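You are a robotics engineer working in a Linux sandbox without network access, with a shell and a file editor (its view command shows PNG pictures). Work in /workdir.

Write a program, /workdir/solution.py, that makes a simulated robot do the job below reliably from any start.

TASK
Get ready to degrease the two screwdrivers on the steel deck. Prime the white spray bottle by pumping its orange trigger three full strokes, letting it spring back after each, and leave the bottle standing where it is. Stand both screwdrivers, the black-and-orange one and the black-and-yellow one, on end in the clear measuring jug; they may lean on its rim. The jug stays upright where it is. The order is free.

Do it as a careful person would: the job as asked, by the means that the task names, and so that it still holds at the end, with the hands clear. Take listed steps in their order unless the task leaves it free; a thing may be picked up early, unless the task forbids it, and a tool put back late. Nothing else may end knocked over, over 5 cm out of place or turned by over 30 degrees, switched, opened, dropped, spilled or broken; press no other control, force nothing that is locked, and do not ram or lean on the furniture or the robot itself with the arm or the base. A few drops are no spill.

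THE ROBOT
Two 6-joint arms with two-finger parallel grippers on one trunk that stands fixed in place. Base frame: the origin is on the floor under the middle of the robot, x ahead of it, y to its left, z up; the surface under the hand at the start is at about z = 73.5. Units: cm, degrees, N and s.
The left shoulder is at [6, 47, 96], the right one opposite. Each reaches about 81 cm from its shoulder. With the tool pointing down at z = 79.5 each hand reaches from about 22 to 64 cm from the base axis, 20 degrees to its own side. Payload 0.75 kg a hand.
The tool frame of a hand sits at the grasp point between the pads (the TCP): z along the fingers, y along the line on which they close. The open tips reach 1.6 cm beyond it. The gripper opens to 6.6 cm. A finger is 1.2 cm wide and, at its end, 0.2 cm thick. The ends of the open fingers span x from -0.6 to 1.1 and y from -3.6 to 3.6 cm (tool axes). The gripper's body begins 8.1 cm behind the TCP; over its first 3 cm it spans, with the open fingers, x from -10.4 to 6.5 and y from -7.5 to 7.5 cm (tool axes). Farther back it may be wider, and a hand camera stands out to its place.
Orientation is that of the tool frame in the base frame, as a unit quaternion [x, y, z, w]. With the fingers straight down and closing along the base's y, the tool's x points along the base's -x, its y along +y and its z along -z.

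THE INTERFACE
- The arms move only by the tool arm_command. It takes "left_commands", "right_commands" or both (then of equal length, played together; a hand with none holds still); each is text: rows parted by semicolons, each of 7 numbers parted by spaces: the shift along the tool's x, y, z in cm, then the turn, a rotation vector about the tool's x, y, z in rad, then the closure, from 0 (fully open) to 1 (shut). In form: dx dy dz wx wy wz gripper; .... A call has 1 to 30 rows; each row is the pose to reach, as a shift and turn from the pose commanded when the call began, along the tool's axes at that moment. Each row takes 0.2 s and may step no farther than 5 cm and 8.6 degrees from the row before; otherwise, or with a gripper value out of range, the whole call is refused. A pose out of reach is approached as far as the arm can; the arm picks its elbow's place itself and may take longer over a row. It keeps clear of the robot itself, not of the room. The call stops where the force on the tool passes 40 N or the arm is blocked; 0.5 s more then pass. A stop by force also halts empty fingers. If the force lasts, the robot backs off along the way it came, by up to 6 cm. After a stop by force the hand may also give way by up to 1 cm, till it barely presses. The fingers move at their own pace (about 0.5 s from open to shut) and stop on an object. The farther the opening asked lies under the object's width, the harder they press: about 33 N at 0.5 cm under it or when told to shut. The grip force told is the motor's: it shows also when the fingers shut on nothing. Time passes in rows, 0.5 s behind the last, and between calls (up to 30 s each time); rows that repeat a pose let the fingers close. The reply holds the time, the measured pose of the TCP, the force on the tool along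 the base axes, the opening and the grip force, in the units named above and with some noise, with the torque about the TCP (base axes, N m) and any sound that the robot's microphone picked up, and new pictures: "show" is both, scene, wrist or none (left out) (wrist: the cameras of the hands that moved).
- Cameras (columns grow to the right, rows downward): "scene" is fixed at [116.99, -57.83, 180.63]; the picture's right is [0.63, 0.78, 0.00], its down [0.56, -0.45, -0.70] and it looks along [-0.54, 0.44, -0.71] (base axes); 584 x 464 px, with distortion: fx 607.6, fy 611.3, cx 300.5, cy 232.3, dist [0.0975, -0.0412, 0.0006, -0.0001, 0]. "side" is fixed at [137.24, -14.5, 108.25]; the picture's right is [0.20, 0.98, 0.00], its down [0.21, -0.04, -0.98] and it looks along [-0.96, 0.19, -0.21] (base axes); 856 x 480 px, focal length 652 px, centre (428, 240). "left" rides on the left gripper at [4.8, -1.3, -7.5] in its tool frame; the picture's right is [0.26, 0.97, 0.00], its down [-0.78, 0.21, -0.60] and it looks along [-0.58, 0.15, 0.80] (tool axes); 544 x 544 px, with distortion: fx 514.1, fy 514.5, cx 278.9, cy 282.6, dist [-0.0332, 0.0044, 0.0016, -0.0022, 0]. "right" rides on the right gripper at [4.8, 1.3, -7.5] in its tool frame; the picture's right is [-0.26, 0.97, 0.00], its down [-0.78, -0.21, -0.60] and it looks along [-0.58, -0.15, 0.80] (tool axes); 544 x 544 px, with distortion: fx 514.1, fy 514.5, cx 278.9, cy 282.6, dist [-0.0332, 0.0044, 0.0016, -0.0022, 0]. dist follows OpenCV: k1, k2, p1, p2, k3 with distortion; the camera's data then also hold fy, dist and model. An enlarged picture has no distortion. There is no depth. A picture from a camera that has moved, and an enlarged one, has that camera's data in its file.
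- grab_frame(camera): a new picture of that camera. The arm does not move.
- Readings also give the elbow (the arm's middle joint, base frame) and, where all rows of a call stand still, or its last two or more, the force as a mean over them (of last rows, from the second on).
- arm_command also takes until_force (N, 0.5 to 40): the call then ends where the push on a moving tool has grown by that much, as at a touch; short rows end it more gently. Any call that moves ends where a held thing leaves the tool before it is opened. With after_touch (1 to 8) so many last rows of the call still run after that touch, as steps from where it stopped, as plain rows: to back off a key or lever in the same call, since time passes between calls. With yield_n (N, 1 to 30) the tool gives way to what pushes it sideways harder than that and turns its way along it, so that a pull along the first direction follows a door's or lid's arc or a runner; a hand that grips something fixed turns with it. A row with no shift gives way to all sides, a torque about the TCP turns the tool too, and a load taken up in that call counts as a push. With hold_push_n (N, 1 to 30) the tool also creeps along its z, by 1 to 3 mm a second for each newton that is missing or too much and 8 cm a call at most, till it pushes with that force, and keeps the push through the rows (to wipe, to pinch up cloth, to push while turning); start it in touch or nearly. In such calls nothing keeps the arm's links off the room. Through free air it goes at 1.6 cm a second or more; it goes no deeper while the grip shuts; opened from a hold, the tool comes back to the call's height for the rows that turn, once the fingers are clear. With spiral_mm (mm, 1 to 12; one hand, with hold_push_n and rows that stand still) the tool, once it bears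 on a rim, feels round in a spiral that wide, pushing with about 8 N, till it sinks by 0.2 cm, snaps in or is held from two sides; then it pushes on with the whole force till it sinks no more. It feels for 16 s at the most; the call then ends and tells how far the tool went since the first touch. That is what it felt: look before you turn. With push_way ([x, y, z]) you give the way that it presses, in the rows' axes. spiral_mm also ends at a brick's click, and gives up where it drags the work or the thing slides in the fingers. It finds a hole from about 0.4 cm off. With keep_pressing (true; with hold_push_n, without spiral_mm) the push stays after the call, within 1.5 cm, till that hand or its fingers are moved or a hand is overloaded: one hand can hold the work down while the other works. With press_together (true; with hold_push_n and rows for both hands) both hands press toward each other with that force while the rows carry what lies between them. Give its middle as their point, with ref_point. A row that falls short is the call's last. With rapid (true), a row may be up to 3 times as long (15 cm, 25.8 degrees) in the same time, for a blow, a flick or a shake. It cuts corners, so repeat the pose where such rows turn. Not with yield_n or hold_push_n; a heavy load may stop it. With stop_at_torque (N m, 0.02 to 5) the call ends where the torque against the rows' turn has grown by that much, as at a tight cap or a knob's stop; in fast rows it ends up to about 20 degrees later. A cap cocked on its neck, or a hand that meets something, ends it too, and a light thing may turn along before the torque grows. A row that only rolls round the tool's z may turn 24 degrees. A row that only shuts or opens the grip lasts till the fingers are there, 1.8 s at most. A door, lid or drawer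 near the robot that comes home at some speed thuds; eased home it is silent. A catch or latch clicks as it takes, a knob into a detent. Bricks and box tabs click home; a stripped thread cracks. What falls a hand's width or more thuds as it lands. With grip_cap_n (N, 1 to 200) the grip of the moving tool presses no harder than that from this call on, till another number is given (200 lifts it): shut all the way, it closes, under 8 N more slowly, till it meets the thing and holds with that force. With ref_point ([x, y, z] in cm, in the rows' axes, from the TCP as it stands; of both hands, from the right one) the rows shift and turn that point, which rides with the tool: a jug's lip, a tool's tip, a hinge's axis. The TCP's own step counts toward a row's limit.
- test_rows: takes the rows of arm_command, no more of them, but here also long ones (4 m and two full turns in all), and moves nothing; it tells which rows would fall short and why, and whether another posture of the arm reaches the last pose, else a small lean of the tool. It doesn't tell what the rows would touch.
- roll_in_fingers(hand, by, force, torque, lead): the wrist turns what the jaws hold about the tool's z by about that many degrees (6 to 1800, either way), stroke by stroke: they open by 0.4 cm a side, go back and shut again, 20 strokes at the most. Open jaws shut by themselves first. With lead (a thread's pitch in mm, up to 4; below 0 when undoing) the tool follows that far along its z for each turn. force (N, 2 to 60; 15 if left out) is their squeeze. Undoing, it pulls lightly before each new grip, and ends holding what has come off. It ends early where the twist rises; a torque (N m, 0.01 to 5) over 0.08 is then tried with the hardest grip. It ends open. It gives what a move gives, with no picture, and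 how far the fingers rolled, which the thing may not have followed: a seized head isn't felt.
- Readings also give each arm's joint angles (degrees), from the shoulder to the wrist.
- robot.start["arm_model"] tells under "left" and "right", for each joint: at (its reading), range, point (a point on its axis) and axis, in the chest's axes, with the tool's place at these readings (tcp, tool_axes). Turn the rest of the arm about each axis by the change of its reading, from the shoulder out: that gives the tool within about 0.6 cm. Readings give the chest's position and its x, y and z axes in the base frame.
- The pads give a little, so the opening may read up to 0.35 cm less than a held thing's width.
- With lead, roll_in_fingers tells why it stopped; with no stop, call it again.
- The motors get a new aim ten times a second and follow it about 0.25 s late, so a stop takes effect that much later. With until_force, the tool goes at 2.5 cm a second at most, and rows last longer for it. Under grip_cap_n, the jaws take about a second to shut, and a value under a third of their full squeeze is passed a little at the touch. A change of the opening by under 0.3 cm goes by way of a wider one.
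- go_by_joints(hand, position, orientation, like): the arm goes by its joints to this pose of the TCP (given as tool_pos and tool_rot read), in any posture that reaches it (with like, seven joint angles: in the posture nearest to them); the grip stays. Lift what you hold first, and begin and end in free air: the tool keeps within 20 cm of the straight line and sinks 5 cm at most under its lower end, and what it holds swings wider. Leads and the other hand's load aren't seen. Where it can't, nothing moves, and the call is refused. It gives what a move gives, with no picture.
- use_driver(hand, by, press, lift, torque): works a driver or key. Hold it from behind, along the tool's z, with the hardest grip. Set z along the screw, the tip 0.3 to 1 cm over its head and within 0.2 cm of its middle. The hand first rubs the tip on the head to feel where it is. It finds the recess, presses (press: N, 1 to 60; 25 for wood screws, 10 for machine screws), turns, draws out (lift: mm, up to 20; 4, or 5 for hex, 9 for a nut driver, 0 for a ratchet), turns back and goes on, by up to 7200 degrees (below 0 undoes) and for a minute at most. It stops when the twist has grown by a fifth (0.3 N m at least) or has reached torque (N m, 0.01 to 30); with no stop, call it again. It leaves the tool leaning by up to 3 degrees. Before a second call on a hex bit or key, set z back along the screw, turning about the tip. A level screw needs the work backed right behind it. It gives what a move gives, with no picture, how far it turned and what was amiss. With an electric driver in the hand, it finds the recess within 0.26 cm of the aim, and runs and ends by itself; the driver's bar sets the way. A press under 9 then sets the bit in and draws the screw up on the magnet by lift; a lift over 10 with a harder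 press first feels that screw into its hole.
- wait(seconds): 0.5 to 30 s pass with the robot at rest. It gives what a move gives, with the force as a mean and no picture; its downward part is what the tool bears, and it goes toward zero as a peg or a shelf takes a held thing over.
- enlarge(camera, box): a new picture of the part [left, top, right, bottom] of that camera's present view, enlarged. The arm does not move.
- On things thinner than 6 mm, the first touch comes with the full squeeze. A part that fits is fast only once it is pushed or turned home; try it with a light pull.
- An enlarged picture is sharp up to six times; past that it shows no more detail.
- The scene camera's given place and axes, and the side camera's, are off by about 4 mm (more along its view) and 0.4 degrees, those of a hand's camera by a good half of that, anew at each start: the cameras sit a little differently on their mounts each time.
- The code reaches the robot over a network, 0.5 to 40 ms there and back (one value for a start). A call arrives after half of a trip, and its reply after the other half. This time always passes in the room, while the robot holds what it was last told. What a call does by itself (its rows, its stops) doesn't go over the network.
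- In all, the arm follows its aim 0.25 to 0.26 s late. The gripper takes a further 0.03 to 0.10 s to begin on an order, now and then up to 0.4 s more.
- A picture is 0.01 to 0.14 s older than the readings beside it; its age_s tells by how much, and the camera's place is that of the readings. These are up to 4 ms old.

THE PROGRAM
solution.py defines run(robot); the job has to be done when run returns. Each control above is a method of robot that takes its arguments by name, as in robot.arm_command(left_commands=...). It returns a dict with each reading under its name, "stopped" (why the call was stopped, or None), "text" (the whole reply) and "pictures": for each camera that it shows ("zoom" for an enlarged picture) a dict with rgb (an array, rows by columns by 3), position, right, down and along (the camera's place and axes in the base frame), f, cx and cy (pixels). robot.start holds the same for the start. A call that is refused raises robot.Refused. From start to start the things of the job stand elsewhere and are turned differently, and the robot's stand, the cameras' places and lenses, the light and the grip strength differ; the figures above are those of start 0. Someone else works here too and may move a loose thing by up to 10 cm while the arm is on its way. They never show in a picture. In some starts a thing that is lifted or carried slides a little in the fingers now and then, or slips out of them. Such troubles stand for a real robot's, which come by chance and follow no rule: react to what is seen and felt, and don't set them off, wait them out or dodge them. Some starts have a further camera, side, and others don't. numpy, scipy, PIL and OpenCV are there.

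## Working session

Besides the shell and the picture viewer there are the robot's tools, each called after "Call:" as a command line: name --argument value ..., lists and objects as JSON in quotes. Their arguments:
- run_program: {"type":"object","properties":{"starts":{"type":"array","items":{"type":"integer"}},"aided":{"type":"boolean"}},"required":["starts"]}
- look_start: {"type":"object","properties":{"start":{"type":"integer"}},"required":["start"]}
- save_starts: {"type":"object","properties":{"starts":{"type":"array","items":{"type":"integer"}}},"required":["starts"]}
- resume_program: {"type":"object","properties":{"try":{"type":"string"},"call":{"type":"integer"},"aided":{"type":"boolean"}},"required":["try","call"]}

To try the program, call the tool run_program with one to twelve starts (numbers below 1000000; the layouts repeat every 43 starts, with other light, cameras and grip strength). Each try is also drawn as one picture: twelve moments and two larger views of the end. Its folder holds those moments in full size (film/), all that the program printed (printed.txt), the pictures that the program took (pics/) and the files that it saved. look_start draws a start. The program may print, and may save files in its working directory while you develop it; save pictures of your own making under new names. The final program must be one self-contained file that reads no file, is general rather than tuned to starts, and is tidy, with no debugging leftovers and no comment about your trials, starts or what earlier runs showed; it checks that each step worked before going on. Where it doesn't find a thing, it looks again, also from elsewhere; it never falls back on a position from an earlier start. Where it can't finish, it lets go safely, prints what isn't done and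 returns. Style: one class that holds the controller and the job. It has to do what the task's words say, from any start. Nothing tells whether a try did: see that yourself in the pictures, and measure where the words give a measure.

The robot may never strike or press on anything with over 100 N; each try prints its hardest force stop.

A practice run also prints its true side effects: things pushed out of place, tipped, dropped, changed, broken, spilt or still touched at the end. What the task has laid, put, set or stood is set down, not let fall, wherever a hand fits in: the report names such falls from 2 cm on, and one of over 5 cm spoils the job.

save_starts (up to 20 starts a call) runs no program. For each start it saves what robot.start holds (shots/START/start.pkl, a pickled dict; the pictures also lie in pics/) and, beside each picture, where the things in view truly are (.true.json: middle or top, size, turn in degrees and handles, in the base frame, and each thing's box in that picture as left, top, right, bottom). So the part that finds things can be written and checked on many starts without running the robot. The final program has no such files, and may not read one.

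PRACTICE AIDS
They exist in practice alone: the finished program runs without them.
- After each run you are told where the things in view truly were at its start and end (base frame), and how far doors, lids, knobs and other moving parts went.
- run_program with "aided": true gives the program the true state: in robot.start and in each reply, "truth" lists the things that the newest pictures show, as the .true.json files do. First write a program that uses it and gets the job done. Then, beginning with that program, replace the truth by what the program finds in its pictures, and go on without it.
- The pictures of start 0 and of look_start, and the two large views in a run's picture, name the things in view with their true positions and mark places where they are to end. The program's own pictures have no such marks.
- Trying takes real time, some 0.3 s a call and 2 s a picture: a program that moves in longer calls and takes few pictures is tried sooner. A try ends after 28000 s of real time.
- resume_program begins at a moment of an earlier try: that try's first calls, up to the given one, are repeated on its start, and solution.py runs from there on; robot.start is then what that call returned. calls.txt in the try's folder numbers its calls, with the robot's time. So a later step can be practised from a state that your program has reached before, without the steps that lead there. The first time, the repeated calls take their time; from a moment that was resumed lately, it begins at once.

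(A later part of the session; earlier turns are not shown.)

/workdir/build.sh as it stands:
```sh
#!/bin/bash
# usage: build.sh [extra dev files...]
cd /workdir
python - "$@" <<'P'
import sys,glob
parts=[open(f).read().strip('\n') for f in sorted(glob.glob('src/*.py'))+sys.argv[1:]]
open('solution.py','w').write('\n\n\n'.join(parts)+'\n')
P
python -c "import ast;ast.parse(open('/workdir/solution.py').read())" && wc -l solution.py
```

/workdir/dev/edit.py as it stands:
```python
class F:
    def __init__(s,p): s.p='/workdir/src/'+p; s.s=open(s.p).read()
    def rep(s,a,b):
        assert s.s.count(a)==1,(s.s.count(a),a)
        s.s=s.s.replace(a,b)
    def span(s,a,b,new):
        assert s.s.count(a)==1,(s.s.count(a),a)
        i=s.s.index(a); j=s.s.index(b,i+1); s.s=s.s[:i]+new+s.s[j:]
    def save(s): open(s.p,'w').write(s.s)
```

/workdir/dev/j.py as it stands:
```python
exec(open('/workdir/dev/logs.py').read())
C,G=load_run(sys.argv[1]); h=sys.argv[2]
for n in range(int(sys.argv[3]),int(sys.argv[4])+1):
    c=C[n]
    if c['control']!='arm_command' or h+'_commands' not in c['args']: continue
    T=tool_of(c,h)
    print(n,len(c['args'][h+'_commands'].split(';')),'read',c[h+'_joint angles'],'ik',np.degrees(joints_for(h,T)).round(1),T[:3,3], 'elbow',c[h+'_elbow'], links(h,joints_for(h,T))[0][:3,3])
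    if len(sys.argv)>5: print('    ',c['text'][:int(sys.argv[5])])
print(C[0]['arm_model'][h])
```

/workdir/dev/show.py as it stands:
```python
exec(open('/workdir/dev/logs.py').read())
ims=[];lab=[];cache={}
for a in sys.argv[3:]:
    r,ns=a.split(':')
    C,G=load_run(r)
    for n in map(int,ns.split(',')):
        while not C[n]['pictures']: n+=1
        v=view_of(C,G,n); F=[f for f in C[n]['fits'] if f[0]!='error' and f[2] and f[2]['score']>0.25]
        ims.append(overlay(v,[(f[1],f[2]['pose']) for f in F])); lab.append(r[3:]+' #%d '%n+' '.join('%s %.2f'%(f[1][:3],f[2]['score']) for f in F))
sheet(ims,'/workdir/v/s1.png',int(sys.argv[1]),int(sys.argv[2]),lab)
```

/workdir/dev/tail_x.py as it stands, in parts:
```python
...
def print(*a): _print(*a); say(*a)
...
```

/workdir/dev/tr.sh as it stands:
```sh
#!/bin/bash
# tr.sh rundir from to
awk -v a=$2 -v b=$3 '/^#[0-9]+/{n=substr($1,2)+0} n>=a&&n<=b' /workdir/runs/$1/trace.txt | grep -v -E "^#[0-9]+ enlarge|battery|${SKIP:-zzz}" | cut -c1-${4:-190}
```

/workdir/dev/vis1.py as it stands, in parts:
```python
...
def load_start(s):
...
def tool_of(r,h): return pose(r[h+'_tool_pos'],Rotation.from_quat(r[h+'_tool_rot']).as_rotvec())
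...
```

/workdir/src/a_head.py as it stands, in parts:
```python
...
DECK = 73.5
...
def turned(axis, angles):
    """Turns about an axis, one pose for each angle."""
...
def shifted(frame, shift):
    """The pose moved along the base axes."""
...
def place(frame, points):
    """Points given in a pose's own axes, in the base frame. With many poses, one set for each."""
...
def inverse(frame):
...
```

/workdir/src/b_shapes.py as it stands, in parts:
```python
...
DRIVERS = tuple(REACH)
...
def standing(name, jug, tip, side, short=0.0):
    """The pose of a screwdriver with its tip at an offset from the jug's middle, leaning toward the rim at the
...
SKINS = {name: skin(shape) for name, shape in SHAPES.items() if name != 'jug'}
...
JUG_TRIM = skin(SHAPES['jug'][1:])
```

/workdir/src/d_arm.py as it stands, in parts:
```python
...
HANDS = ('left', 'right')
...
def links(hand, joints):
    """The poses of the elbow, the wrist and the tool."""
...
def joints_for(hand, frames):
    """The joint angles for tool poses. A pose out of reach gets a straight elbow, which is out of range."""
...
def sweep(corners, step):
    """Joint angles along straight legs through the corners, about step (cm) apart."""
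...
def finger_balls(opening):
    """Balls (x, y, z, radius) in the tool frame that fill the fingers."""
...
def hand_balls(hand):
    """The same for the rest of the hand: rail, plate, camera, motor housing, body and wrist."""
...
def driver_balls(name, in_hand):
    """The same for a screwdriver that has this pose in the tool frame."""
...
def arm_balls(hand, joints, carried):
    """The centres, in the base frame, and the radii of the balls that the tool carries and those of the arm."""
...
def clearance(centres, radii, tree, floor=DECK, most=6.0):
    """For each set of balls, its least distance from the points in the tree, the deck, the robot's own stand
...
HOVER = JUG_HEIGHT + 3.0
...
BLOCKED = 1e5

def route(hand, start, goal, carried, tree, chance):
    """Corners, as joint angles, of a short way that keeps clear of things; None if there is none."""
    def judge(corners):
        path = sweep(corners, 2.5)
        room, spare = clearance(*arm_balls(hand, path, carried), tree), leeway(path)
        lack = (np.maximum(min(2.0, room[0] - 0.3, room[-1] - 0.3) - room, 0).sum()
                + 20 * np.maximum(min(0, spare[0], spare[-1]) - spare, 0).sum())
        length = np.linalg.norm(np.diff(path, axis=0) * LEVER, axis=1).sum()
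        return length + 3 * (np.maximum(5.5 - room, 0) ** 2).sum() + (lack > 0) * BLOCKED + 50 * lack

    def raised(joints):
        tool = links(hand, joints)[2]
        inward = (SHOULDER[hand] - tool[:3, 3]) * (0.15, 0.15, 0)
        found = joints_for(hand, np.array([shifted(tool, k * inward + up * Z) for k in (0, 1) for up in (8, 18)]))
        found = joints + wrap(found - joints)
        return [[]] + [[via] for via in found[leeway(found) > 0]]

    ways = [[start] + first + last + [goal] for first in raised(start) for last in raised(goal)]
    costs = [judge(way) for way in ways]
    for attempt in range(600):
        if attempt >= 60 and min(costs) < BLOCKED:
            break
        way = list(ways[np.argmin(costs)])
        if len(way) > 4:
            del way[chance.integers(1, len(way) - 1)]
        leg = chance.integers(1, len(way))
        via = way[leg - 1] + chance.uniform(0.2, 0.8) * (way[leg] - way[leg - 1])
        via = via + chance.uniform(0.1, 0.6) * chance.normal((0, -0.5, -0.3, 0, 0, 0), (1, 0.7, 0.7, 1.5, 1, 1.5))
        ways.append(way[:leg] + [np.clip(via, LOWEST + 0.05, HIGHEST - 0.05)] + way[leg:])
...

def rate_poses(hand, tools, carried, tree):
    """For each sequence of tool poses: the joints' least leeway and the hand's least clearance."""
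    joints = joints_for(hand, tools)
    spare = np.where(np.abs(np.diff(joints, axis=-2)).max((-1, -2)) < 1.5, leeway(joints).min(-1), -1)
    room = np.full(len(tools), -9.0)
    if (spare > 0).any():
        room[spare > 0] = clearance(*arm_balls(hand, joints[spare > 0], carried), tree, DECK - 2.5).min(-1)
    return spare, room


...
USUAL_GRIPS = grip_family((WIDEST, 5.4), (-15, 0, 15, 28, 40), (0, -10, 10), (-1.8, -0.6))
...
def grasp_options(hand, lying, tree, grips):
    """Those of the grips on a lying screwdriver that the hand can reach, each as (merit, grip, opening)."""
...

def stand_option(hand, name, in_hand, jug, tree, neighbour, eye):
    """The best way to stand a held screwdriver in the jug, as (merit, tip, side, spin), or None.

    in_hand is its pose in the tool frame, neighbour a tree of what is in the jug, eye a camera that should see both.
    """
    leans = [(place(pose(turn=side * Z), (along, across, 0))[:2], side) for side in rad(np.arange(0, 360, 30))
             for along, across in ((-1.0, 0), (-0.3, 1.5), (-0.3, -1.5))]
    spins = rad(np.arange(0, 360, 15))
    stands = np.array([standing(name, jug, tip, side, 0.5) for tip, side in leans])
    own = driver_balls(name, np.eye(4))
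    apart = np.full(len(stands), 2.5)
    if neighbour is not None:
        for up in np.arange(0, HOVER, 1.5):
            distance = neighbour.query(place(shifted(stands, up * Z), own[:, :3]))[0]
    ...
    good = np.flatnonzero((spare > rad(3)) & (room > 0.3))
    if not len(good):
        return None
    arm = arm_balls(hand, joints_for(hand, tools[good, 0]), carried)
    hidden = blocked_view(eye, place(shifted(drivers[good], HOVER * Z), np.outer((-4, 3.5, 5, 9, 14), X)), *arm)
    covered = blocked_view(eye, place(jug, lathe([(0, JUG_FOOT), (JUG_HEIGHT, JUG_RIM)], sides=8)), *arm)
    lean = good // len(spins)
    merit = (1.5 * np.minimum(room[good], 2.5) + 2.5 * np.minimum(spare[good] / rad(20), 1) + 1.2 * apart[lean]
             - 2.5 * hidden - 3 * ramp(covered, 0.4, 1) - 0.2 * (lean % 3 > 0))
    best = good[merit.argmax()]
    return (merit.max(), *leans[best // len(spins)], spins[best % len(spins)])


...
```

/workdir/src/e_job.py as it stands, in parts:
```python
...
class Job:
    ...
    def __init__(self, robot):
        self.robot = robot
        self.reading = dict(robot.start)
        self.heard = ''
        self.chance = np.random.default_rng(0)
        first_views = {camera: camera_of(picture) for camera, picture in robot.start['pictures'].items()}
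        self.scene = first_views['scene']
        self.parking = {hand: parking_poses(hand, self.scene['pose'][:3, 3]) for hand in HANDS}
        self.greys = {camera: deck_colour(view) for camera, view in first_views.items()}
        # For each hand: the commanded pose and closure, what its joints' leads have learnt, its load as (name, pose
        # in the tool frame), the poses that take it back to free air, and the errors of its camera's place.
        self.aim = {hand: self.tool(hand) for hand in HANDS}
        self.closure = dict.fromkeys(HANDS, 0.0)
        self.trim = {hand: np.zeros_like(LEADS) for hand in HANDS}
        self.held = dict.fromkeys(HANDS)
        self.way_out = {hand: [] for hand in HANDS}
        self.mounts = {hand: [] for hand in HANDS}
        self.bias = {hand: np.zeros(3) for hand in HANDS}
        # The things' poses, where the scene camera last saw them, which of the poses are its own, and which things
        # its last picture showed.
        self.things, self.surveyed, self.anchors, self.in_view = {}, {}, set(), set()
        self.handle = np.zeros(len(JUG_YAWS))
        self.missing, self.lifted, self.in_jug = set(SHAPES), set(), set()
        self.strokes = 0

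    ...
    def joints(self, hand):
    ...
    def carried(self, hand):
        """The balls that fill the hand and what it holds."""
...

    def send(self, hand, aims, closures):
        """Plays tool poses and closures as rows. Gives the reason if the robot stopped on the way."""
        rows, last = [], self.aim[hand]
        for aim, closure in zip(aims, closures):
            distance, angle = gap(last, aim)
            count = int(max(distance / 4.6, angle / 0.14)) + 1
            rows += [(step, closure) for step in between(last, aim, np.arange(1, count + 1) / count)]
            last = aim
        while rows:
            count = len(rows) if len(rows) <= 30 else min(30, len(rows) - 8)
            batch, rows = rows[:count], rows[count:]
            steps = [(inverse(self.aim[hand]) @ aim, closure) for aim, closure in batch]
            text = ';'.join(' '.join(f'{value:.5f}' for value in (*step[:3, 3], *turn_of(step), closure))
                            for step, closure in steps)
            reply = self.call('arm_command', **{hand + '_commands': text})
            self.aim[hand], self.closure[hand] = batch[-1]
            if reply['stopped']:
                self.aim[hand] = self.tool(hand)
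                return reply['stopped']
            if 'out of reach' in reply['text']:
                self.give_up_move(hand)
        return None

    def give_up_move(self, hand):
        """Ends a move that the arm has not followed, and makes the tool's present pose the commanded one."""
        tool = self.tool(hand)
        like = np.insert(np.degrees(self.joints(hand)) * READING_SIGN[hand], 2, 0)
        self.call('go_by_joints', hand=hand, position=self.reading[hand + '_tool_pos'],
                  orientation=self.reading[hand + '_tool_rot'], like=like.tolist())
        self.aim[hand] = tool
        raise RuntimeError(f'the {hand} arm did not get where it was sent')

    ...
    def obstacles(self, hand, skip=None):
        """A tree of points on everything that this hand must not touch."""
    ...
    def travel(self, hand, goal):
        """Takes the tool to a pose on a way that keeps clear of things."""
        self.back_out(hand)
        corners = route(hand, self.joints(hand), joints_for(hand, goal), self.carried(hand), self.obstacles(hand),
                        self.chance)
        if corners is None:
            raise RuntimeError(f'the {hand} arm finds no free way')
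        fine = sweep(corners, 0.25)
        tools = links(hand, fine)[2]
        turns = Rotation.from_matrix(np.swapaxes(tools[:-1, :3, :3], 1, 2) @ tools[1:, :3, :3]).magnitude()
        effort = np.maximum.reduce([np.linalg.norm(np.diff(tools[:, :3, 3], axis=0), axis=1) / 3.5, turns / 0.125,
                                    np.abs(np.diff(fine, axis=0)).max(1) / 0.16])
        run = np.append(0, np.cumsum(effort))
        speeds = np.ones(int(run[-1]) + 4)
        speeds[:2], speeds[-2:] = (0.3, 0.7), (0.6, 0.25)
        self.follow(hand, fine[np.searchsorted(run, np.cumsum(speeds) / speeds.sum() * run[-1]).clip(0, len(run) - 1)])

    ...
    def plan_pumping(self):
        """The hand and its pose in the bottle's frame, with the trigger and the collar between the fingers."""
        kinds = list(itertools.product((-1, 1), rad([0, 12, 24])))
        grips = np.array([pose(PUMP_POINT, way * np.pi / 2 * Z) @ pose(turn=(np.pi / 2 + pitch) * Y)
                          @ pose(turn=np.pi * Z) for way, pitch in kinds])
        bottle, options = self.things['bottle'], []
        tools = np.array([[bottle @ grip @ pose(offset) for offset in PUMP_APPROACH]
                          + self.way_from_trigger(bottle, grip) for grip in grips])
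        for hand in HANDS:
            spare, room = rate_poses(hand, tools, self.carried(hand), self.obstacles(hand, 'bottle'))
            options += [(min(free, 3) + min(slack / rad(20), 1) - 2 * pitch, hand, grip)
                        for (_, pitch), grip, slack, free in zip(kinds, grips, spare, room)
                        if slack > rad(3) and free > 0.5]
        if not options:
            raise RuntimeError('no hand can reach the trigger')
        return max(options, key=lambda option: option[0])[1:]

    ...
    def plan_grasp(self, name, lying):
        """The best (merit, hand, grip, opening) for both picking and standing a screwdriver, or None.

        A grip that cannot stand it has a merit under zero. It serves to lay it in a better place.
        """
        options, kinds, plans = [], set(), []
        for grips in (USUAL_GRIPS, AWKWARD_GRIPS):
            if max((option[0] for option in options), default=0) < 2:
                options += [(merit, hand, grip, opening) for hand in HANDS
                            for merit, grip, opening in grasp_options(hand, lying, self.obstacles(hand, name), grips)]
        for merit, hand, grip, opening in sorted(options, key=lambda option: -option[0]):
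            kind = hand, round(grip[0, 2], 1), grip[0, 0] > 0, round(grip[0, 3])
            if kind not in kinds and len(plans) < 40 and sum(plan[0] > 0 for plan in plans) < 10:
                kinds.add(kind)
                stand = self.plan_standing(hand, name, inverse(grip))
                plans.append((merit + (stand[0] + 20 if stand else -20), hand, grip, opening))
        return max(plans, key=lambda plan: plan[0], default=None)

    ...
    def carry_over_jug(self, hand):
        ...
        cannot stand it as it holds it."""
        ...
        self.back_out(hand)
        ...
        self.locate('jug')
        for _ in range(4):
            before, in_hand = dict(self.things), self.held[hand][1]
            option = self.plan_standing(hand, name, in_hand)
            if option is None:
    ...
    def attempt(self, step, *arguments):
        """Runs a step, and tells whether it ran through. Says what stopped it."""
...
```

```bash
cd /workdir; SKIP='sight ' dev/tr.sh 016_start17 59 82 200 | cut -c1-190; python3 dev/j.py 016_start17 right 68 74; echo; grep -n "truth tape" runs/016_start60/trace.txt; python3 dev/t_leave.py 016
```

```text
#59 pick orange right m 27.0 way -1 tilt -15 roll 9 g -1.6 o 6.6
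#60 t73 r 18 [ 63.45 -23.55  89.  ] miss [0.16 0.01 0.57] o 6.59 0.1 F [-30.3, -9.7, -1.3]
#61 grab_frame scene
#67 grab_frame right
#68 t77 r 8 [ 64.51 -24.25  80.96] miss [ 0.15 -0.01  0.61] o 6.59 0.1 F [-28.6, -8.4, 3.2]
#69 grab_frame right
    track orange screwdriver score 0.86 shown 1.00 [ 65.54 -24.97  74.56] yaw -87 [0.07 0.36 0.06] [ 0.67 -0.13  0.26]
#70 t80 r 10 [ 65.54 -23.35  75.76] miss [0.23 0.1  0.27] o 6.59 0.1 F [-35.2, -11.5, 4.8]
#72 STOP stopped in row 14 (right hand): the force on the tool passed its limit at 40 N (the readings are from after th
#72 t85 r 13 [ 65.34 -23.27  83.81] miss [-0.18  0.06  0.07] o 3.3 32.8 F [18.5, 5.9, 1.7]
Trouble: the right arm was stopped: stopped in row 14 (right hand): the force on the tool passed its limit at 40 N (the readings are from after the stop); the commanded pose is now the measu
  (at #72 in stand)
STEP recover ['left']
STEP recover ['right']
STEP check_grip ['right']
STEP stand ['orange screwdriver']
#73 grab_frame right
      truth cross screwdriver [65.8, -30.5, 83.1] -88.0 1 [81.5, 84.7] [[65.7, -24.9, 83.1]]
    match orange screwdriver score 0.74 shown 1.00 [ 65.56 -24.76  82.73] yaw -88 [ 0.15 -0.01 -0.04] [-0.07  0.72  0.6 ]
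    load [-1.74 -0.03  0.62] change [-0.15 -0.04  0.05] [-0.09  0.81 -0.46]
#74 grab_frame scene
      truth cross screwdriver [65.8, -30.5, 83.1] -88.0 1 [81.4, 84.7] [[65.7, -24.9, 83.1]]
      truth cross screwdriver [65.8, -30.5, 83.1] -88.0 1 [81.4, 84.7] [[65.7, -24.9, 83.0]]
#79 t95 r 32 [ 61.06 -10.52 109.48] miss [-0.21 -0.36  1.07] o 3.3 32.9 F [3.5, 0.7, 5.3]
#80 grab_frame right
      truth cross screwdriver [62.9, -12.5, 102.8] -68.0 78 [92.4, 113.2] [[62.3, -11.0, 108.2]]
    match orange screwdriver score 0.72 shown 1.00 [ 61.72  -9.97 107.97] yaw -55 [ 0.09  0.08 -0.07] [-0.42  0.85  0.95]
    load [-1.64  0.03  0.58] change [-0.09  0.05  0.08] [ 0.16  1.02 -0.86]
#81 grab_frame scene
      truth cross screwdriver [62.9, -12.5, 102.8] -68.0 78 [92.3, 113.2] [[62.4, -11.0, 108.2]]
      truth cross screwdriver [63.0, -12.5, 102.7] -68.0 78 [92.3, 113.2] [[62.4, -11.0, 108.2]]
68 9 read [17.2, 58.1, 0.0, 45.3, 14.5, 63.1, 98.2] ik [17.2 58.2 45.1 14.5 63.2 98.2] [ 64.51 -24.25  80.96] elbow [33.34, -38.33, 106.47] [ 33.36 -38.55 106.75]
70 11 read [17.7, 66.7, 0.0, 38.4, 14.9, 60.8, 98.1] ik [17.7 66.8 38.2 14.7 60.9 98.3] [ 65.54 -23.35  75.76] elbow [34.57, -37.94, 102.47] [ 34.5  -37.9  102.34]
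71 3 read [17.7, 66.8, 0.0, 38.2, 14.9, 61.0, 98.3] ik [17.7 66.8 38.2 14.8 61.  98.4] [ 65.52 -23.33  75.74] elbow [34.6, -37.92, 102.37] [ 34.51 -37.9  102.33]
72 14 read [17.7, 60.3, 0.0, 35.5, 14.1, 70.2, 100.7] ik [ 17.7  60.5  35.2  14.   70.4 100.9] [ 65.34 -23.27  83.81] elbow [33.53, -38.33, 105.91] [ 33.66 -38.17 105.61]
{'at': [26.47, 0.97, 0.0, 92.87, -0.12, 86.78, 26.41], 'range': [[-175.0, 175.0], [-104.0, 70.0], [0.0, 0.0], [2.0, 178.0], [-175.0, 175.0], [-105.0, 126.0], [-175.0, 175.0]], 'point': [[6.0, -47.0, -4.81], [6.0, -47.0, 0.0], [6.0, -47.0, 0.0], [11.79, -44.12, 29.89], [29.65, -35.23, 28.56], [38.58, -30.78, 27.89], [38.49, -30.85, 17.41]], 'axis': [[0.0, 0.0, 1.0], [-0.4457, 0.8952, 0.0], [0.0, 0.0, 0.0], [-0.4457, 0.8952, 0.0], [0.8932, 0.4447, -0.067], [-0.4458, 0.8951, -0.0021], [-0.0087, -0.0067, -0.9999]], 'slides': [False, False, False, False, False, False, False], 'tcp': [38.42, -30.91, 7.91], 'tool_axes': [[-1.0, -0.0003, 0.0079], [-0.0004, 1.0, -0.0067], [-0.0079, -0.0067, -0.9999]]}

9:      truth tape measure [51.2, -42.0, 76.8] 90.0 1 [73.5, 80.2]
370:      truth tape measure [51.0, -42.4, 76.8] 91.0 1 [73.5, 80.2]
016_start17 first 56.5, 10.7 90.0 | pumped 57.0, 10.5 94.0 | end 57.0, 10.5 94.0 | 93.9(-0.1) 91.8(+0.1) 101.3(+0.5) 105.3(-0.7)
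016_start2 first 51.5, 15.7 90.0 | pumped 51.4, 15.5 89.0 | end 51.4, 15.5 89.0 | 92.4(-0.1) 90.2(-0.1) 103.1(-0.3) 106.0(+0.0)
016_start24 first 51.5, 20.7 90.0 | pumped 51.5, 20.3 88.0 | end 51.5, 20.3 88.0 | 93.0(+0.1) 90.7(+0.1) 103.2(-0.3) 106.0(-0.0)
016_start30 first 51.5, 15.7 90.0 | pumped 51.5, 15.0 88.0 | end 51.5, 15.0 88.0 | 94.5(-0.0) 92.3(+0.1) 103.7(-0.4) 105.9(-0.1)
016_start31 first 51.5, 15.7 90.0 | pumped 51.2, 15.5 86.0 | end 51.2, 15.5 86.0 | 93.6(-0.0) 91.2(-0.1) 104.0(-0.1) 106.0(+0.0)
016_start32 first 51.5, 15.7 90.0 | pumped 51.5, 15.1 88.0 | end 51.5, 15.1 88.0 | 93.8(-0.0) 91.6(-0.0) 104.0(+0.1) 106.0(-0.0)
016_start44 first 51.5, 10.7 90.0 | pumped 51.6, 9.7, 89.0 | end 51.6, 9.7, 89.0 | 94.3(-0.1) 92.0(-0.2) 104.3(+0.1) 105.9(-0.1)
016_start48 first 51.5, 15.7 90.0 | pumped 51.5, 15.6 88.0 | end 51.5, 15.6 88.0 | 92.7(-0.1) 90.3(-0.2) 103.2(-0.3) 106.0(-0.0)
016_start52 first 51.5, 20.7 90.0 | pumped 51.4, 20.1 88.0 | end 51.4, 20.1 88.0 | 93.9(-0.0) 91.5(-0.1) 103.3(-0.3) 105.9(-0.1)
016_start60 first 56.5, 10.7 90.0 | pumped 56.6, 10.2 94.0 | end 56.6, 10.2 94.0 | 94.0(+0.1) 91.5(-0.2) 100.6(-0.2) 106.0(-0.1)
016_start67 first 51.5, 20.8 89.0 | pumped 51.3, 20.3 87.0 | end 51.3, 20.3 87.0 | 93.0(+0.0) 90.6(-0.0) 103.4(-0.1) 106.1(+0.1)
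016_start73 first 51.5, 15.7 90.0 | pumped 51.5, 15.3 89.0 | end 51.5, 15.3 89.0 | 94.3(-0.0) 92.1(-0.0) 103.6(-0.2) 106.0(+0.0)
```

View /workdir/runs/016_start17/film.png

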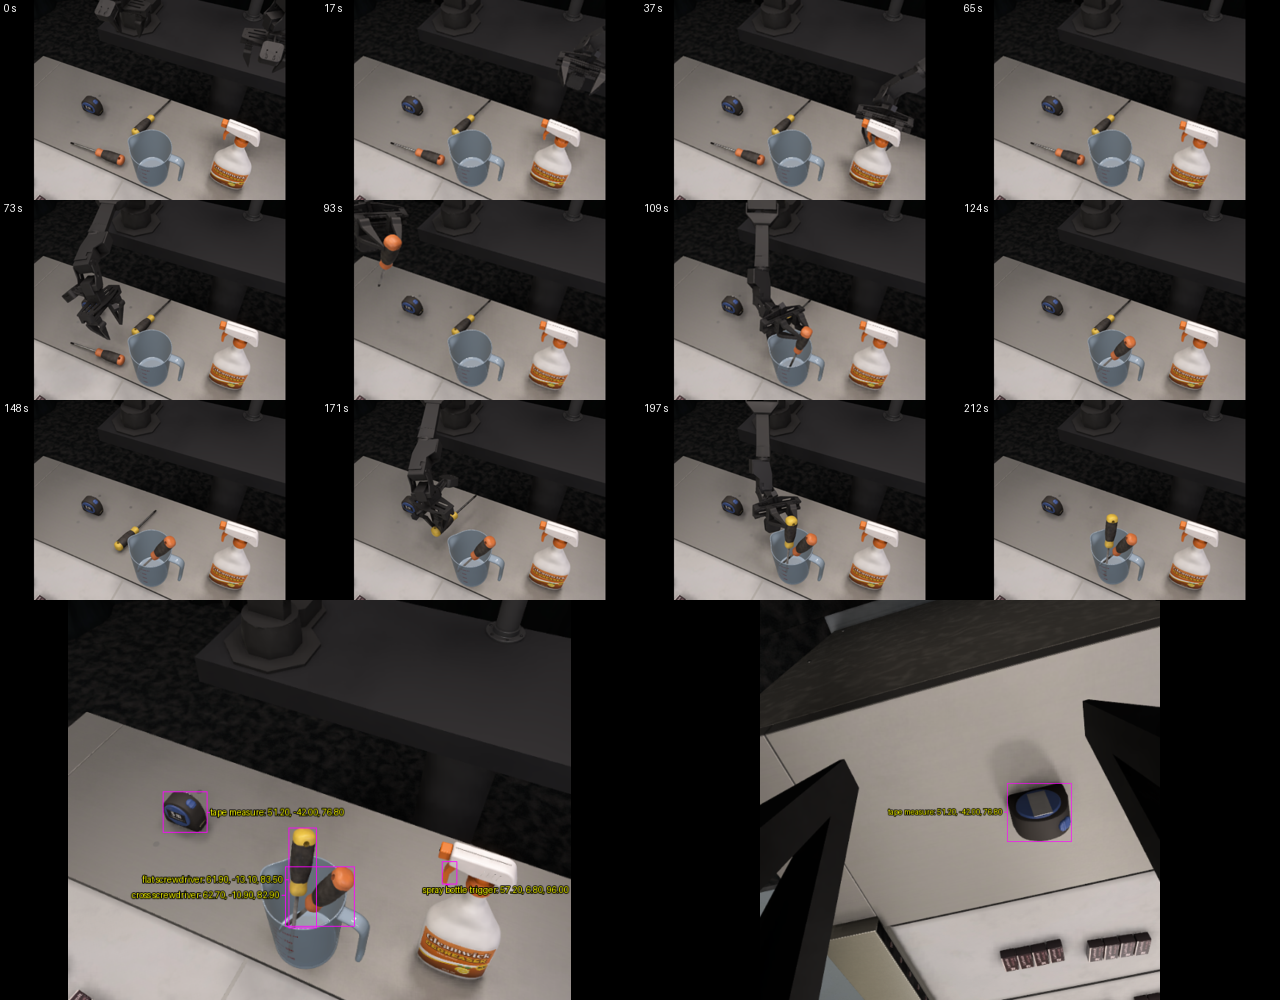

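```bash
cd /workdir && sed -n 300,375p runs/016_start60/trace.txt | grep -v "^    sight" | cut -c1-170; python3 dev/show.py 3 520 016_start60:134,149,151,153,155,157
```

```text
#123 enlarge scene
#124 enlarge scene
#125 enlarge scene
#125 pick yellow right m 33.1 way -1 tilt 0 roll 0 g -1.8 o 6.6
#126 t151 r 27 [ 54.71 -20.55  87.75] miss [-0.32 -0.14 -0.13] o 6.62 0.0 F [-23.4, -13.6, -0.2]
#127 grab_frame scene
#128 enlarge scene
#129 enlarge scene
#130 enlarge scene
#131 enlarge scene
#132 grab_frame right
#133 t155 r 7 [ 53.03 -22.32  80.48] miss [-0.37 -0.13 -0.17] o 6.62 0.1 F [4.4, 4.1, 5.4]
#134 grab_frame right
      truth flat screwdriver [46.4, -31.2, 74.7] 138.0 101 [72.0, 77.4] [[50.9, -35.3, 75.1]]
    track yellow screwdriver score 0.00 shown 1.00 [ 50.87 -21.66  74.93] yaw 167 [0. 0. 0.] [0. 0. 0.]
Trouble: the yellow screwdriver was lost from sight.
  (at #134 in stand)
STEP recover ['left']
STEP recover ['right']
#135 t158 r 12 [ 54.61 -20.6   87.86] miss [-0.1  -0.05  0.11] o 6.62 0.1 F [-26.1, -14.8, -2.9]
#136 t164 r 27 [ 26.92 -46.93 105.37] miss [-0.08  0.07 -0.63] o 6.62 0.1 F [13.2, 0.9, 4.7]
STEP stand ['yellow screwdriver']
#137 grab_frame scene
#138 enlarge scene
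#139 enlarge scene
#140 enlarge scene
#141 enlarge scene
#141 pick yellow right m -17.8 way -1 tilt -15 roll 0 g 1.2 o 5.4
#142 t174 r 23 [ 50.67 -33.9   88.16] miss [-0.35 -0.04 -0.06] o 6.62 0.1 F [-14.1, -5.5, 1.8]
#143 grab_frame scene
#144 enlarge scene
#145 enlarge scene
#146 enlarge scene
#147 enlarge scene
#148 grab_frame right
#149 t178 r 7 [ 49.14 -34.56  81.06] miss [-0.37 -0.07  0.05] o 6.62 0.2 F [3.7, 1.3, 5.6]
#150 grab_frame right
    track yellow screwdriver score 0.75 shown 0.58 [ 51.04 -35.38  75.4 ] yaw 142 [ 0.02  0.3  -0.04] [-0.21  0.33  0.55]
#152 t182 r 10 [ 49.96 -34.65  75.9 ] miss [-0.14 -0.02 -0.02] o 5.42 0.1 F [-13.0, -5.7, 6.3]
#154 t186 r 13 [ 49.84 -34.72  83.49] miss [-0.21 -0.06 -0.42] o 2.88 32.9 F [-2.7, -1.0, -10.8]
#155 grab_frame right
      truth flat screwdriver [46.1, -31.5, 82.3] 138.0 100 [79.8, 84.8] [[50.5, -35.6, 82.7]]
      truth tape measure [51.0, -42.4, 76.8] 91.0 1 [73.5, 80.2]
    match yellow screwdriver score 0.67 shown 0.52 [ 50.61 -35.54  82.88] yaw 141 [-0.14  0.14  0.05] [-0.43 -0.38  0.45]
    match yellow screwdriver score 0.46 shown 0.55 [ 51.13 -35.66  82.29] yaw 144 [-0.8   0.03 -0.31] [ 1.33 11.97 -2.31]
    match yellow screwdriver score 0.63 shown 0.55 [ 50.65 -35.48  82.61] yaw 142 [-0.16  0.07  0.24] [ 0.   26.11 -0.45]
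    match yellow screwdriver score 0.14 shown 1.00 [ 50.37 -34.95  82.9 ] yaw 140 [ 0.98 -0.16  0.54] [-0.54 -0.15  0.75]
    match yellow screwdriver score 0.60 shown 0.59 [ 50.8  -35.42  82.19] yaw 144 [-1.45  0.02 -0.1 ] [ 0.92  4.19 -1.91]
```

View /workdir/v/s1.png

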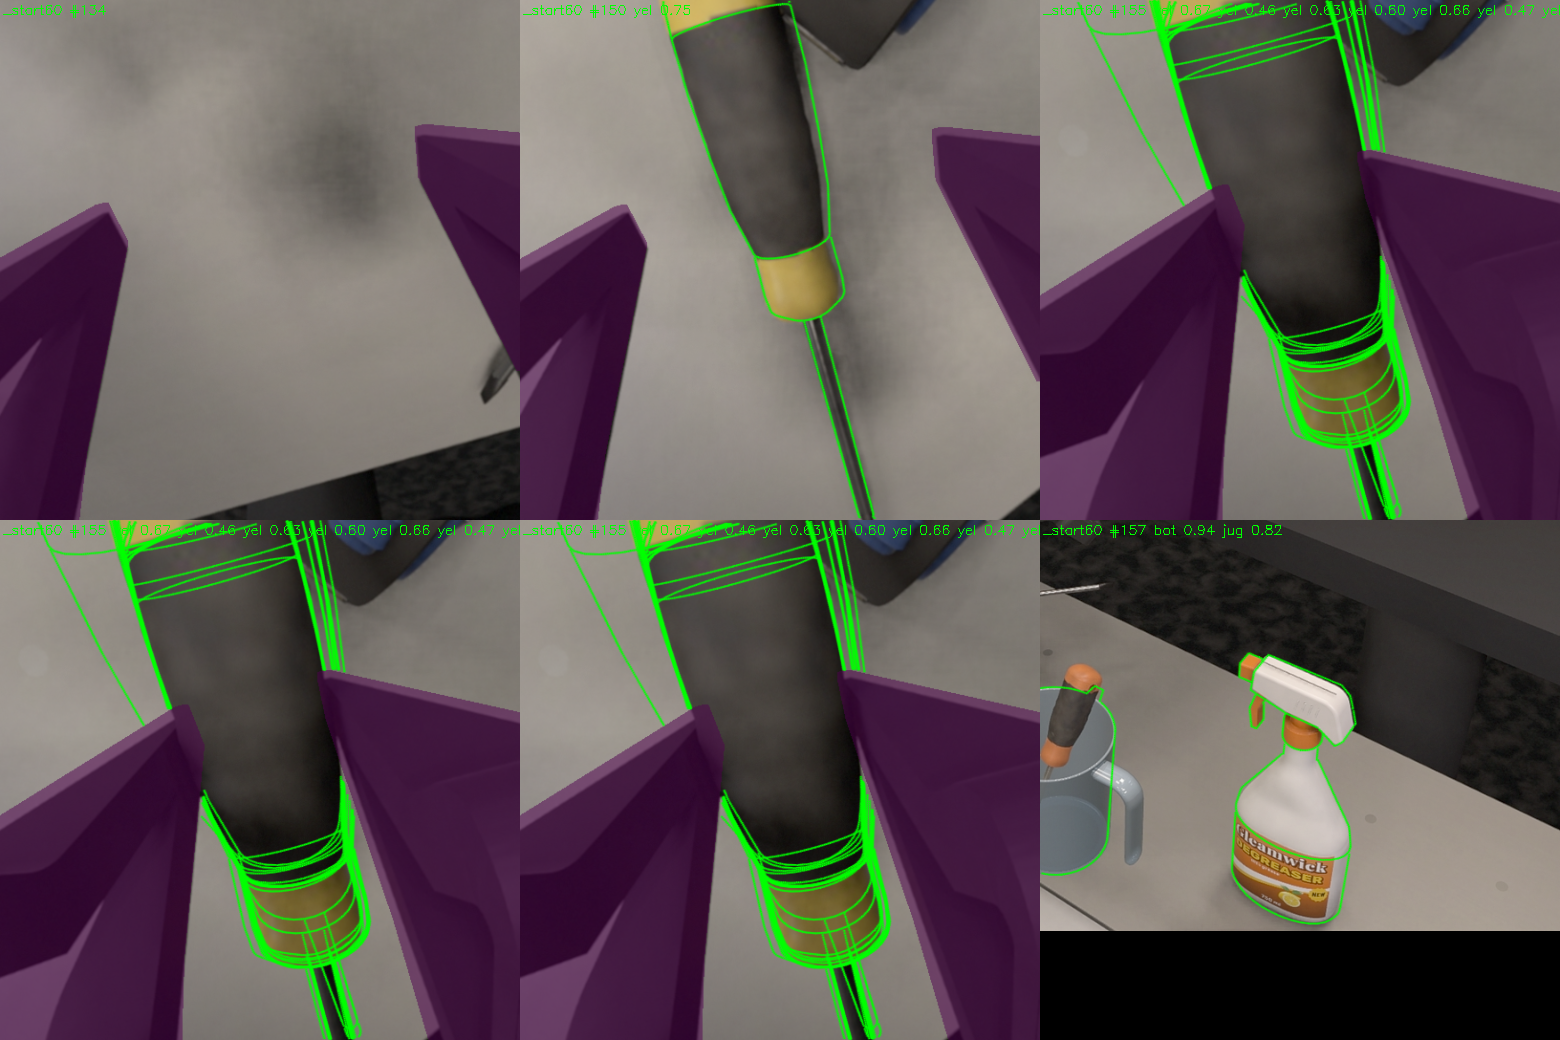

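```bash
cd /workdir && grep -h -A1 "STOP.*held thing" runs/01[1-6]*/trace.txt | grep -v "^--" | cut -c1-110 | paste - - | awk '{print}' | cut -c1-30,110-200; cat > dev/t_carry.py <<'P'
exec(open('/workdir/dev/logs.py').read())
rows=[]
for d in sorted(glob.glob('/workdir/runs/%s*'%sys.argv[1])):
    r=d.split('/')[-1]; L=pickle.load(open(d+'/log.pkl','rb')); st={}; pts=[]
    for e in L:
        if e[0]!='call': continue
        if e[1]=='arm_command':
            for h in HANDS:
                if h+'_commands' in e[2] and 2<st[h+'_opening']<3.9:
                    T=tool_of(st,h); R=np.array([[float(x) for x in row.split()] for row in e[2][h+'_commands'].split(';')])
                    pts+=[(*place(T,x[:3]),e[4]) for x in R]
        st.update(e[3])
    P=np.array(pts); print(r,'x %.0f..%.0f y %.0f..%.0f z max %.0f'%(P[:,0].min(),P[:,0].max(),P[:,1].min(),P[:,1].max(),P[:,2].max()),'at',int(P[P[:,0].argmin(),3]))
P
python3 dev/t_carry.py '01[56]'
```

```text
#76 STOP stopped in row 11 (ri 	#76 t95 r 12 [ 48.72 -41.39  83.71] miss [ 0.23  0.18 -0.24] o 0.0 20.8 F [3.1, 1.4, 6.3]
#98 STOP stopped in row 13 (ri 	#98 t122 r 12 [ 46.69 -42.78  84.16] miss [ 0.03 -0.01 -0.36] o 0.0 20.3 F [2.0, 0.8, 1.0
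#360 STOP stopped in row 9 (leo	#360 t522 l 13 [38.16 27.03 80.34] miss [ 0.01  0.19 -3.15] o 0.02 25.4 F [-3.1, 3.7, 4.9
#80 STOP stopped in row 8 (rigo	#80 t103 r 13 [ 49.68 -28.38  82.42] miss [ 0.35  0.12 -2.43] o 0.0 16.0 F [-0.6, -0.9, 6
#102 STOP stopped in row 10 (rd	#102 t128 r 12 [ 49.38 -28.84  83.24] miss [ 0.2   0.11 -1.19] o 0.0 17.6 F [3.5, 1.8, 5.
#200 STOP stopped in row 8 (leo	#200 t233 l 29 [ 45.05   7.48 100.72] miss [-11.17   3.73  -8.88] o 0.0 18.3 F [4.0, -4.3
#229 STOP stopped in row 8 (leo	#229 t272 l 26 [51.02  3.17 94.52] miss [ -5.46  -0.36 -14.98] o 0.0 17.6 F [-20.5, 25.5,
#77 STOP stopped in row 8 (rigo	#77 t100 r 13 [ 48.73 -41.47  80.96] miss [ 0.22  0.09 -2.98] o 0.0 18.9 F [-4.0, -0.4, 4
#81 STOP stopped in row 11 (ri 	#81 t95 r 22 [ 64.3  -21.55  99.61] miss [ 15.87 -18.31  -8.63] o 0.01 17.0 F [-15.2, -12
#184 STOP stopped in row 14 (rd	#184 t220 r 13 [38.51 -2.77 83.71] miss [-0.11 -0.04 -0.18] o 0.02 20.3 F [3.5, 5.3, 0.3]
#71 STOP stopped in row 9 (rigo	#71 t92 r 12 [ 53.48 -32.96  82.33] miss [ 0.27  0.11 -1.68] o 0.02 20.1 F [-2.8, -0.5, 4
015_start0 x 42..62 y -34..-2 z max 126 at 128
015_start16 x 27..57 y -47..-15 z max 118 at 79
015_start17 x 51..64 y -24..-8 z max 126 at 108
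015_start19 x 27..71 y -48..-3 z max 116 at 83
015_start2 x 27..56 y -47..-1 z max 126 at 186
015_start24 x 46..60 y -18..-6 z max 125 at 94
015_start26 x 34..62 y -15..4 z max 127 at 133
015_start27 x 38..62 y -33..2 z max 127 at 133
015_start28 x 27..54 y -47..3 z max 110 at 73
015_start29 x 33..50 y -43..-5 z max 117 at 135
015_start30 x 35..50 y -24..-6 z max 119 at 205
015_start9 x 44..62 y -28..9 z max 124 at 157
016_start17 x 50..67 y -56..-8 z max 119 at 149
016_start2 x 34..54 y -32..-2 z max 126 at 138
016_start24 x 37..55 y -22..17 z max 133 at 155
016_start30 x 34..52 y -26..-5 z max 126 at 170
016_start31 x 37..62 y -43..-11 z max 126 at 147
016_start32 x 35..60 y -54..-20 z max 126 at 127
016_start44 x 34..55 y -40..-9 z max 117 at 134
016_start48 x 38..60 y -27..4 z max 128 at 135
016_start52 x 45..61 y -28..8 z max 124 at 138
016_start60 x 38..72 y -50..-10 z max 116 at 162
016_start67 x 24..55 y -23..10 z max 116 at 138
016_start73 x 35..55 y -25..-10 z max 117 at 134
```

```bash
cd /workdir && cp -r src bak/src_run016 && cat > /tmp/e6.py <<'P'
exec(open('/workdir/dev/edit.py').read())
f=F('d_arm.py')
f.rep('''def route(hand, start, goal, carried, tree, chance):
    """Corners, as joint angles, of a short way that keeps clear of things; None if there is none."""
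''','''def route(hand, start, goal, carried, loaded, tree, chance):
    """Corners, as joint angles, of a short way that keeps clear of things; None if there is none.

    A load is kept low and over the deck.
    """
''')
f.rep('''        return length + 3 * (np.maximum(5.5 - room, 0) ** 2).sum() + (lack > 0) * BLOCKED + 50 * lack
''','''        x, _, z = links(hand, path)[2][:, :3, 3].T
        exposure = loaded * (((z - DECK) / 25) ** 2 + (np.maximum(np.abs(x - 48) - 8, 0) / 5) ** 2).sum()
        return length + 3 * exposure + 3 * (np.maximum(5.5 - room, 0) ** 2).sum() + (lack > 0) * BLOCKED + 50 * lack
''')
f.rep('''np.array([shifted(tool, k * inward + up * Z) for k in (0, 1) for up in (8, 18)]))''','''shifted(np.tile(tool, (5, 1, 1)), [
            k * inward + up * Z for k, up in ((0, 4), (0, 10), (0, 18), (1, 8), (1, 18))]))''') if 0 else None
f.rep('''        found = joints_for(hand, np.array([shifted(tool, k * inward + up * Z) for k in (0, 1) for up in (8, 18)]))
''','''        shifts = 4 * Z, 10 * Z, 18 * Z, inward + 8 * Z, inward + 18 * Z
        found = joints_for(hand, np.array([shifted(tool, shift) for shift in shifts]))
''')
f.rep('if attempt >= 60 and','if attempt >= (200 if loaded else 60) and')
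f.rep('''def stand_option(hand, name, in_hand, jug, tree, neighbour, eye):''','''def stand_option(hand, name, in_hand, jug, tree, neighbour, eye, whim):''')
f.rep('''eye a camera that should see both.
''','''eye a camera that should see both.
    whim gives so many numbers to add to the merits.
''')
f.rep('''- 0.2 * (lean % 3 > 0))''','''- 0.2 * (lean % 3 > 0) + whim(len(good)))''')
f.save()
f=F('e_job.py')
f.rep('''        corners = route(hand, self.joints(hand), joints_for(hand, goal), self.carried(hand), self.obstacles(hand),
                        self.chance)
''','''        corners = route(hand, self.joints(hand), joints_for(hand, goal), self.carried(hand), bool(self.held[hand]),
                        self.obstacles(hand), self.chance)
''')
f.rep('''        self.chance = np.random.default_rng(0)
''','''        self.chance, self.failures = np.random.default_rng(0), 0
''')
f.rep('''    def send(self''','''    def whim(self, count=None):
        """Numbers to add to the merits of plans, so that a step that keeps failing is tried in other ways."""
        return self.chance.uniform(0, max(self.failures - 2, 0), count)

    def send(self''')
f.rep('''- 2 * pitch, hand, grip)''','''- 2 * pitch + self.whim(), hand, grip)''')
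f.rep('''self.scene['pose'][:3, 3])

    def plan_grasp''','''self.scene['pose'][:3, 3], self.whim)

    def plan_grasp''')
f.rep('''options += [(merit, hand, grip, opening) for hand in HANDS''','''options += [(merit + self.whim(), hand, grip, opening) for hand in HANDS''')
f.rep('''        for _ in range(4):
            if not done() and not self.attempt(step, *arguments):
''','''        self.failures = 0
        for _ in range(6):
            if not done() and not self.attempt(step, *arguments):
                self.failures += 1
''')
f.save()
P
python3 /tmp/e6.py && ./build.sh && cat > dev/t_route.py <<'P'
exec(open('/workdir/dev/logs.py').read())
import time
new_route=route
src=open('/workdir/bak/src_run016/d_arm.py').read(); exec(src[src.index('def route('):src.index('def rate_poses(')]); old_route=route
def tree(T,skip=()):
    return cKDTree(np.vstack([place(F,SKINS[n]) for n,F in T.items() if n not in skip]+[place(T['jug'],JUG_TRIM)]))
R=[]; rng=np.random.default_rng(0)
for s in range(int(sys.argv[1]),33,2):
    if s==6: continue
    d,T=load_start(s); eye=np.array(d['pictures']['scene']['position']); pairs=[]
    for h in HANDS:
        for n in DRIVERS:
            tr=tree(T,[n]); o=sorted(grasp_options(h,T[n],tr,USUAL_GRIPS),key=lambda x:-x[0])
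            for m,g,op in o[:1]+o[len(o)//3:len(o)//3+1]:
                st=stand_option(h,n,inverse(g),T['jug'],tr,None,eye,np.zeros)
                if st:
                    D=standing(n,T['jug'],st[1],st[2],1.5)@turned(X,st[3])
                    pairs.append((h,shifted(T[n]@g,8*Z),shifted(D@g,HOVER*Z),np.vstack([finger_balls(3.2),hand_balls(h),driver_balls(n,inverse(g))]),tr))
    for h,a,b,car,tr in pairs:
        row=[]
        for fn,ex in ((old_route,(tr,rng)),(new_route,(True,tr,rng))):
            t0=time.time(); r=fn(h,joints_for(h,a),joints_for(h,b),car,*ex); dt=time.time()-t0
            p=sweep(r,1); P=links(h,p)[2][:,:3,3]; row+=[clearance(*arm_balls(h,p,car),tr).min(),len(p),P[:,0].min(),P[:,0].max(),P[:,2].max(),dt]
        R.append(row)
R=np.array(R); print(len(R)); print(np.percentile(R,[2,10,50,90,98],axis=0).round(1))
P
(python3 dev/t_route.py 0 > /tmp/a.txt 2>&1 & python3 dev/t_route.py 1 > /tmp/b.txt 2>&1; wait); cat /tmp/a.txt /tmp/b.txt
```

```text
1506 solution.py
73
[[  2.5  55.   30.3  47.3 109.5   0.2   2.5  50.9  32.5  47.1 108.6   0.7]
 [  3.7  58.2  32.1  50.7 115.4   0.2   3.6  56.2  34.4  49.8 109.    0.8]
 [  4.8  77.   38.6  54.8 117.2   0.3   4.1  71.   38.6  54.1 112.7   1.1]
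 [  5.5 102.8  51.   59.5 127.6   0.4   5.1  98.8  50.4  58.2 117.7   1.6]
 [  5.8 124.5  54.8  61.  127.9   0.5   5.7 106.6  53.9  60.7 119.    1.8]]
72
[[  3.6  54.   31.6  46.8 107.6   0.2   3.1  51.4  31.6  46.9 107.6   0.8]
 [  4.1  59.   33.1  50.1 111.1   0.3   3.7  55.   33.1  49.9 108.9   0.9]
 [  4.8  73.5  39.   55.4 117.4   0.3   4.6  72.5  38.4  55.4 113.6   1.1]
 [  5.5  93.8  50.5  61.1 127.2   0.4   5.5  92.9  50.4  61.1 118.6   1.5]
 [  5.7 100.2  55.4  65.6 127.7   0.6   5.5 108.6  52.3  65.3 119.6   2. ]]
```

```bash
cd /workdir && python3 - <<'P'
exec(open('/workdir/dev/edit.py').read())
f=F('e_job.py')
f.rep('''default=0) < 2:''','''default=0) < 2 or self.failures > 2:''')
f.save()
P
awk 'length>120{print FILENAME": "FNR}' src/*.py; ./build.sh dev/tail.py
```

```text
1600 solution.py
```

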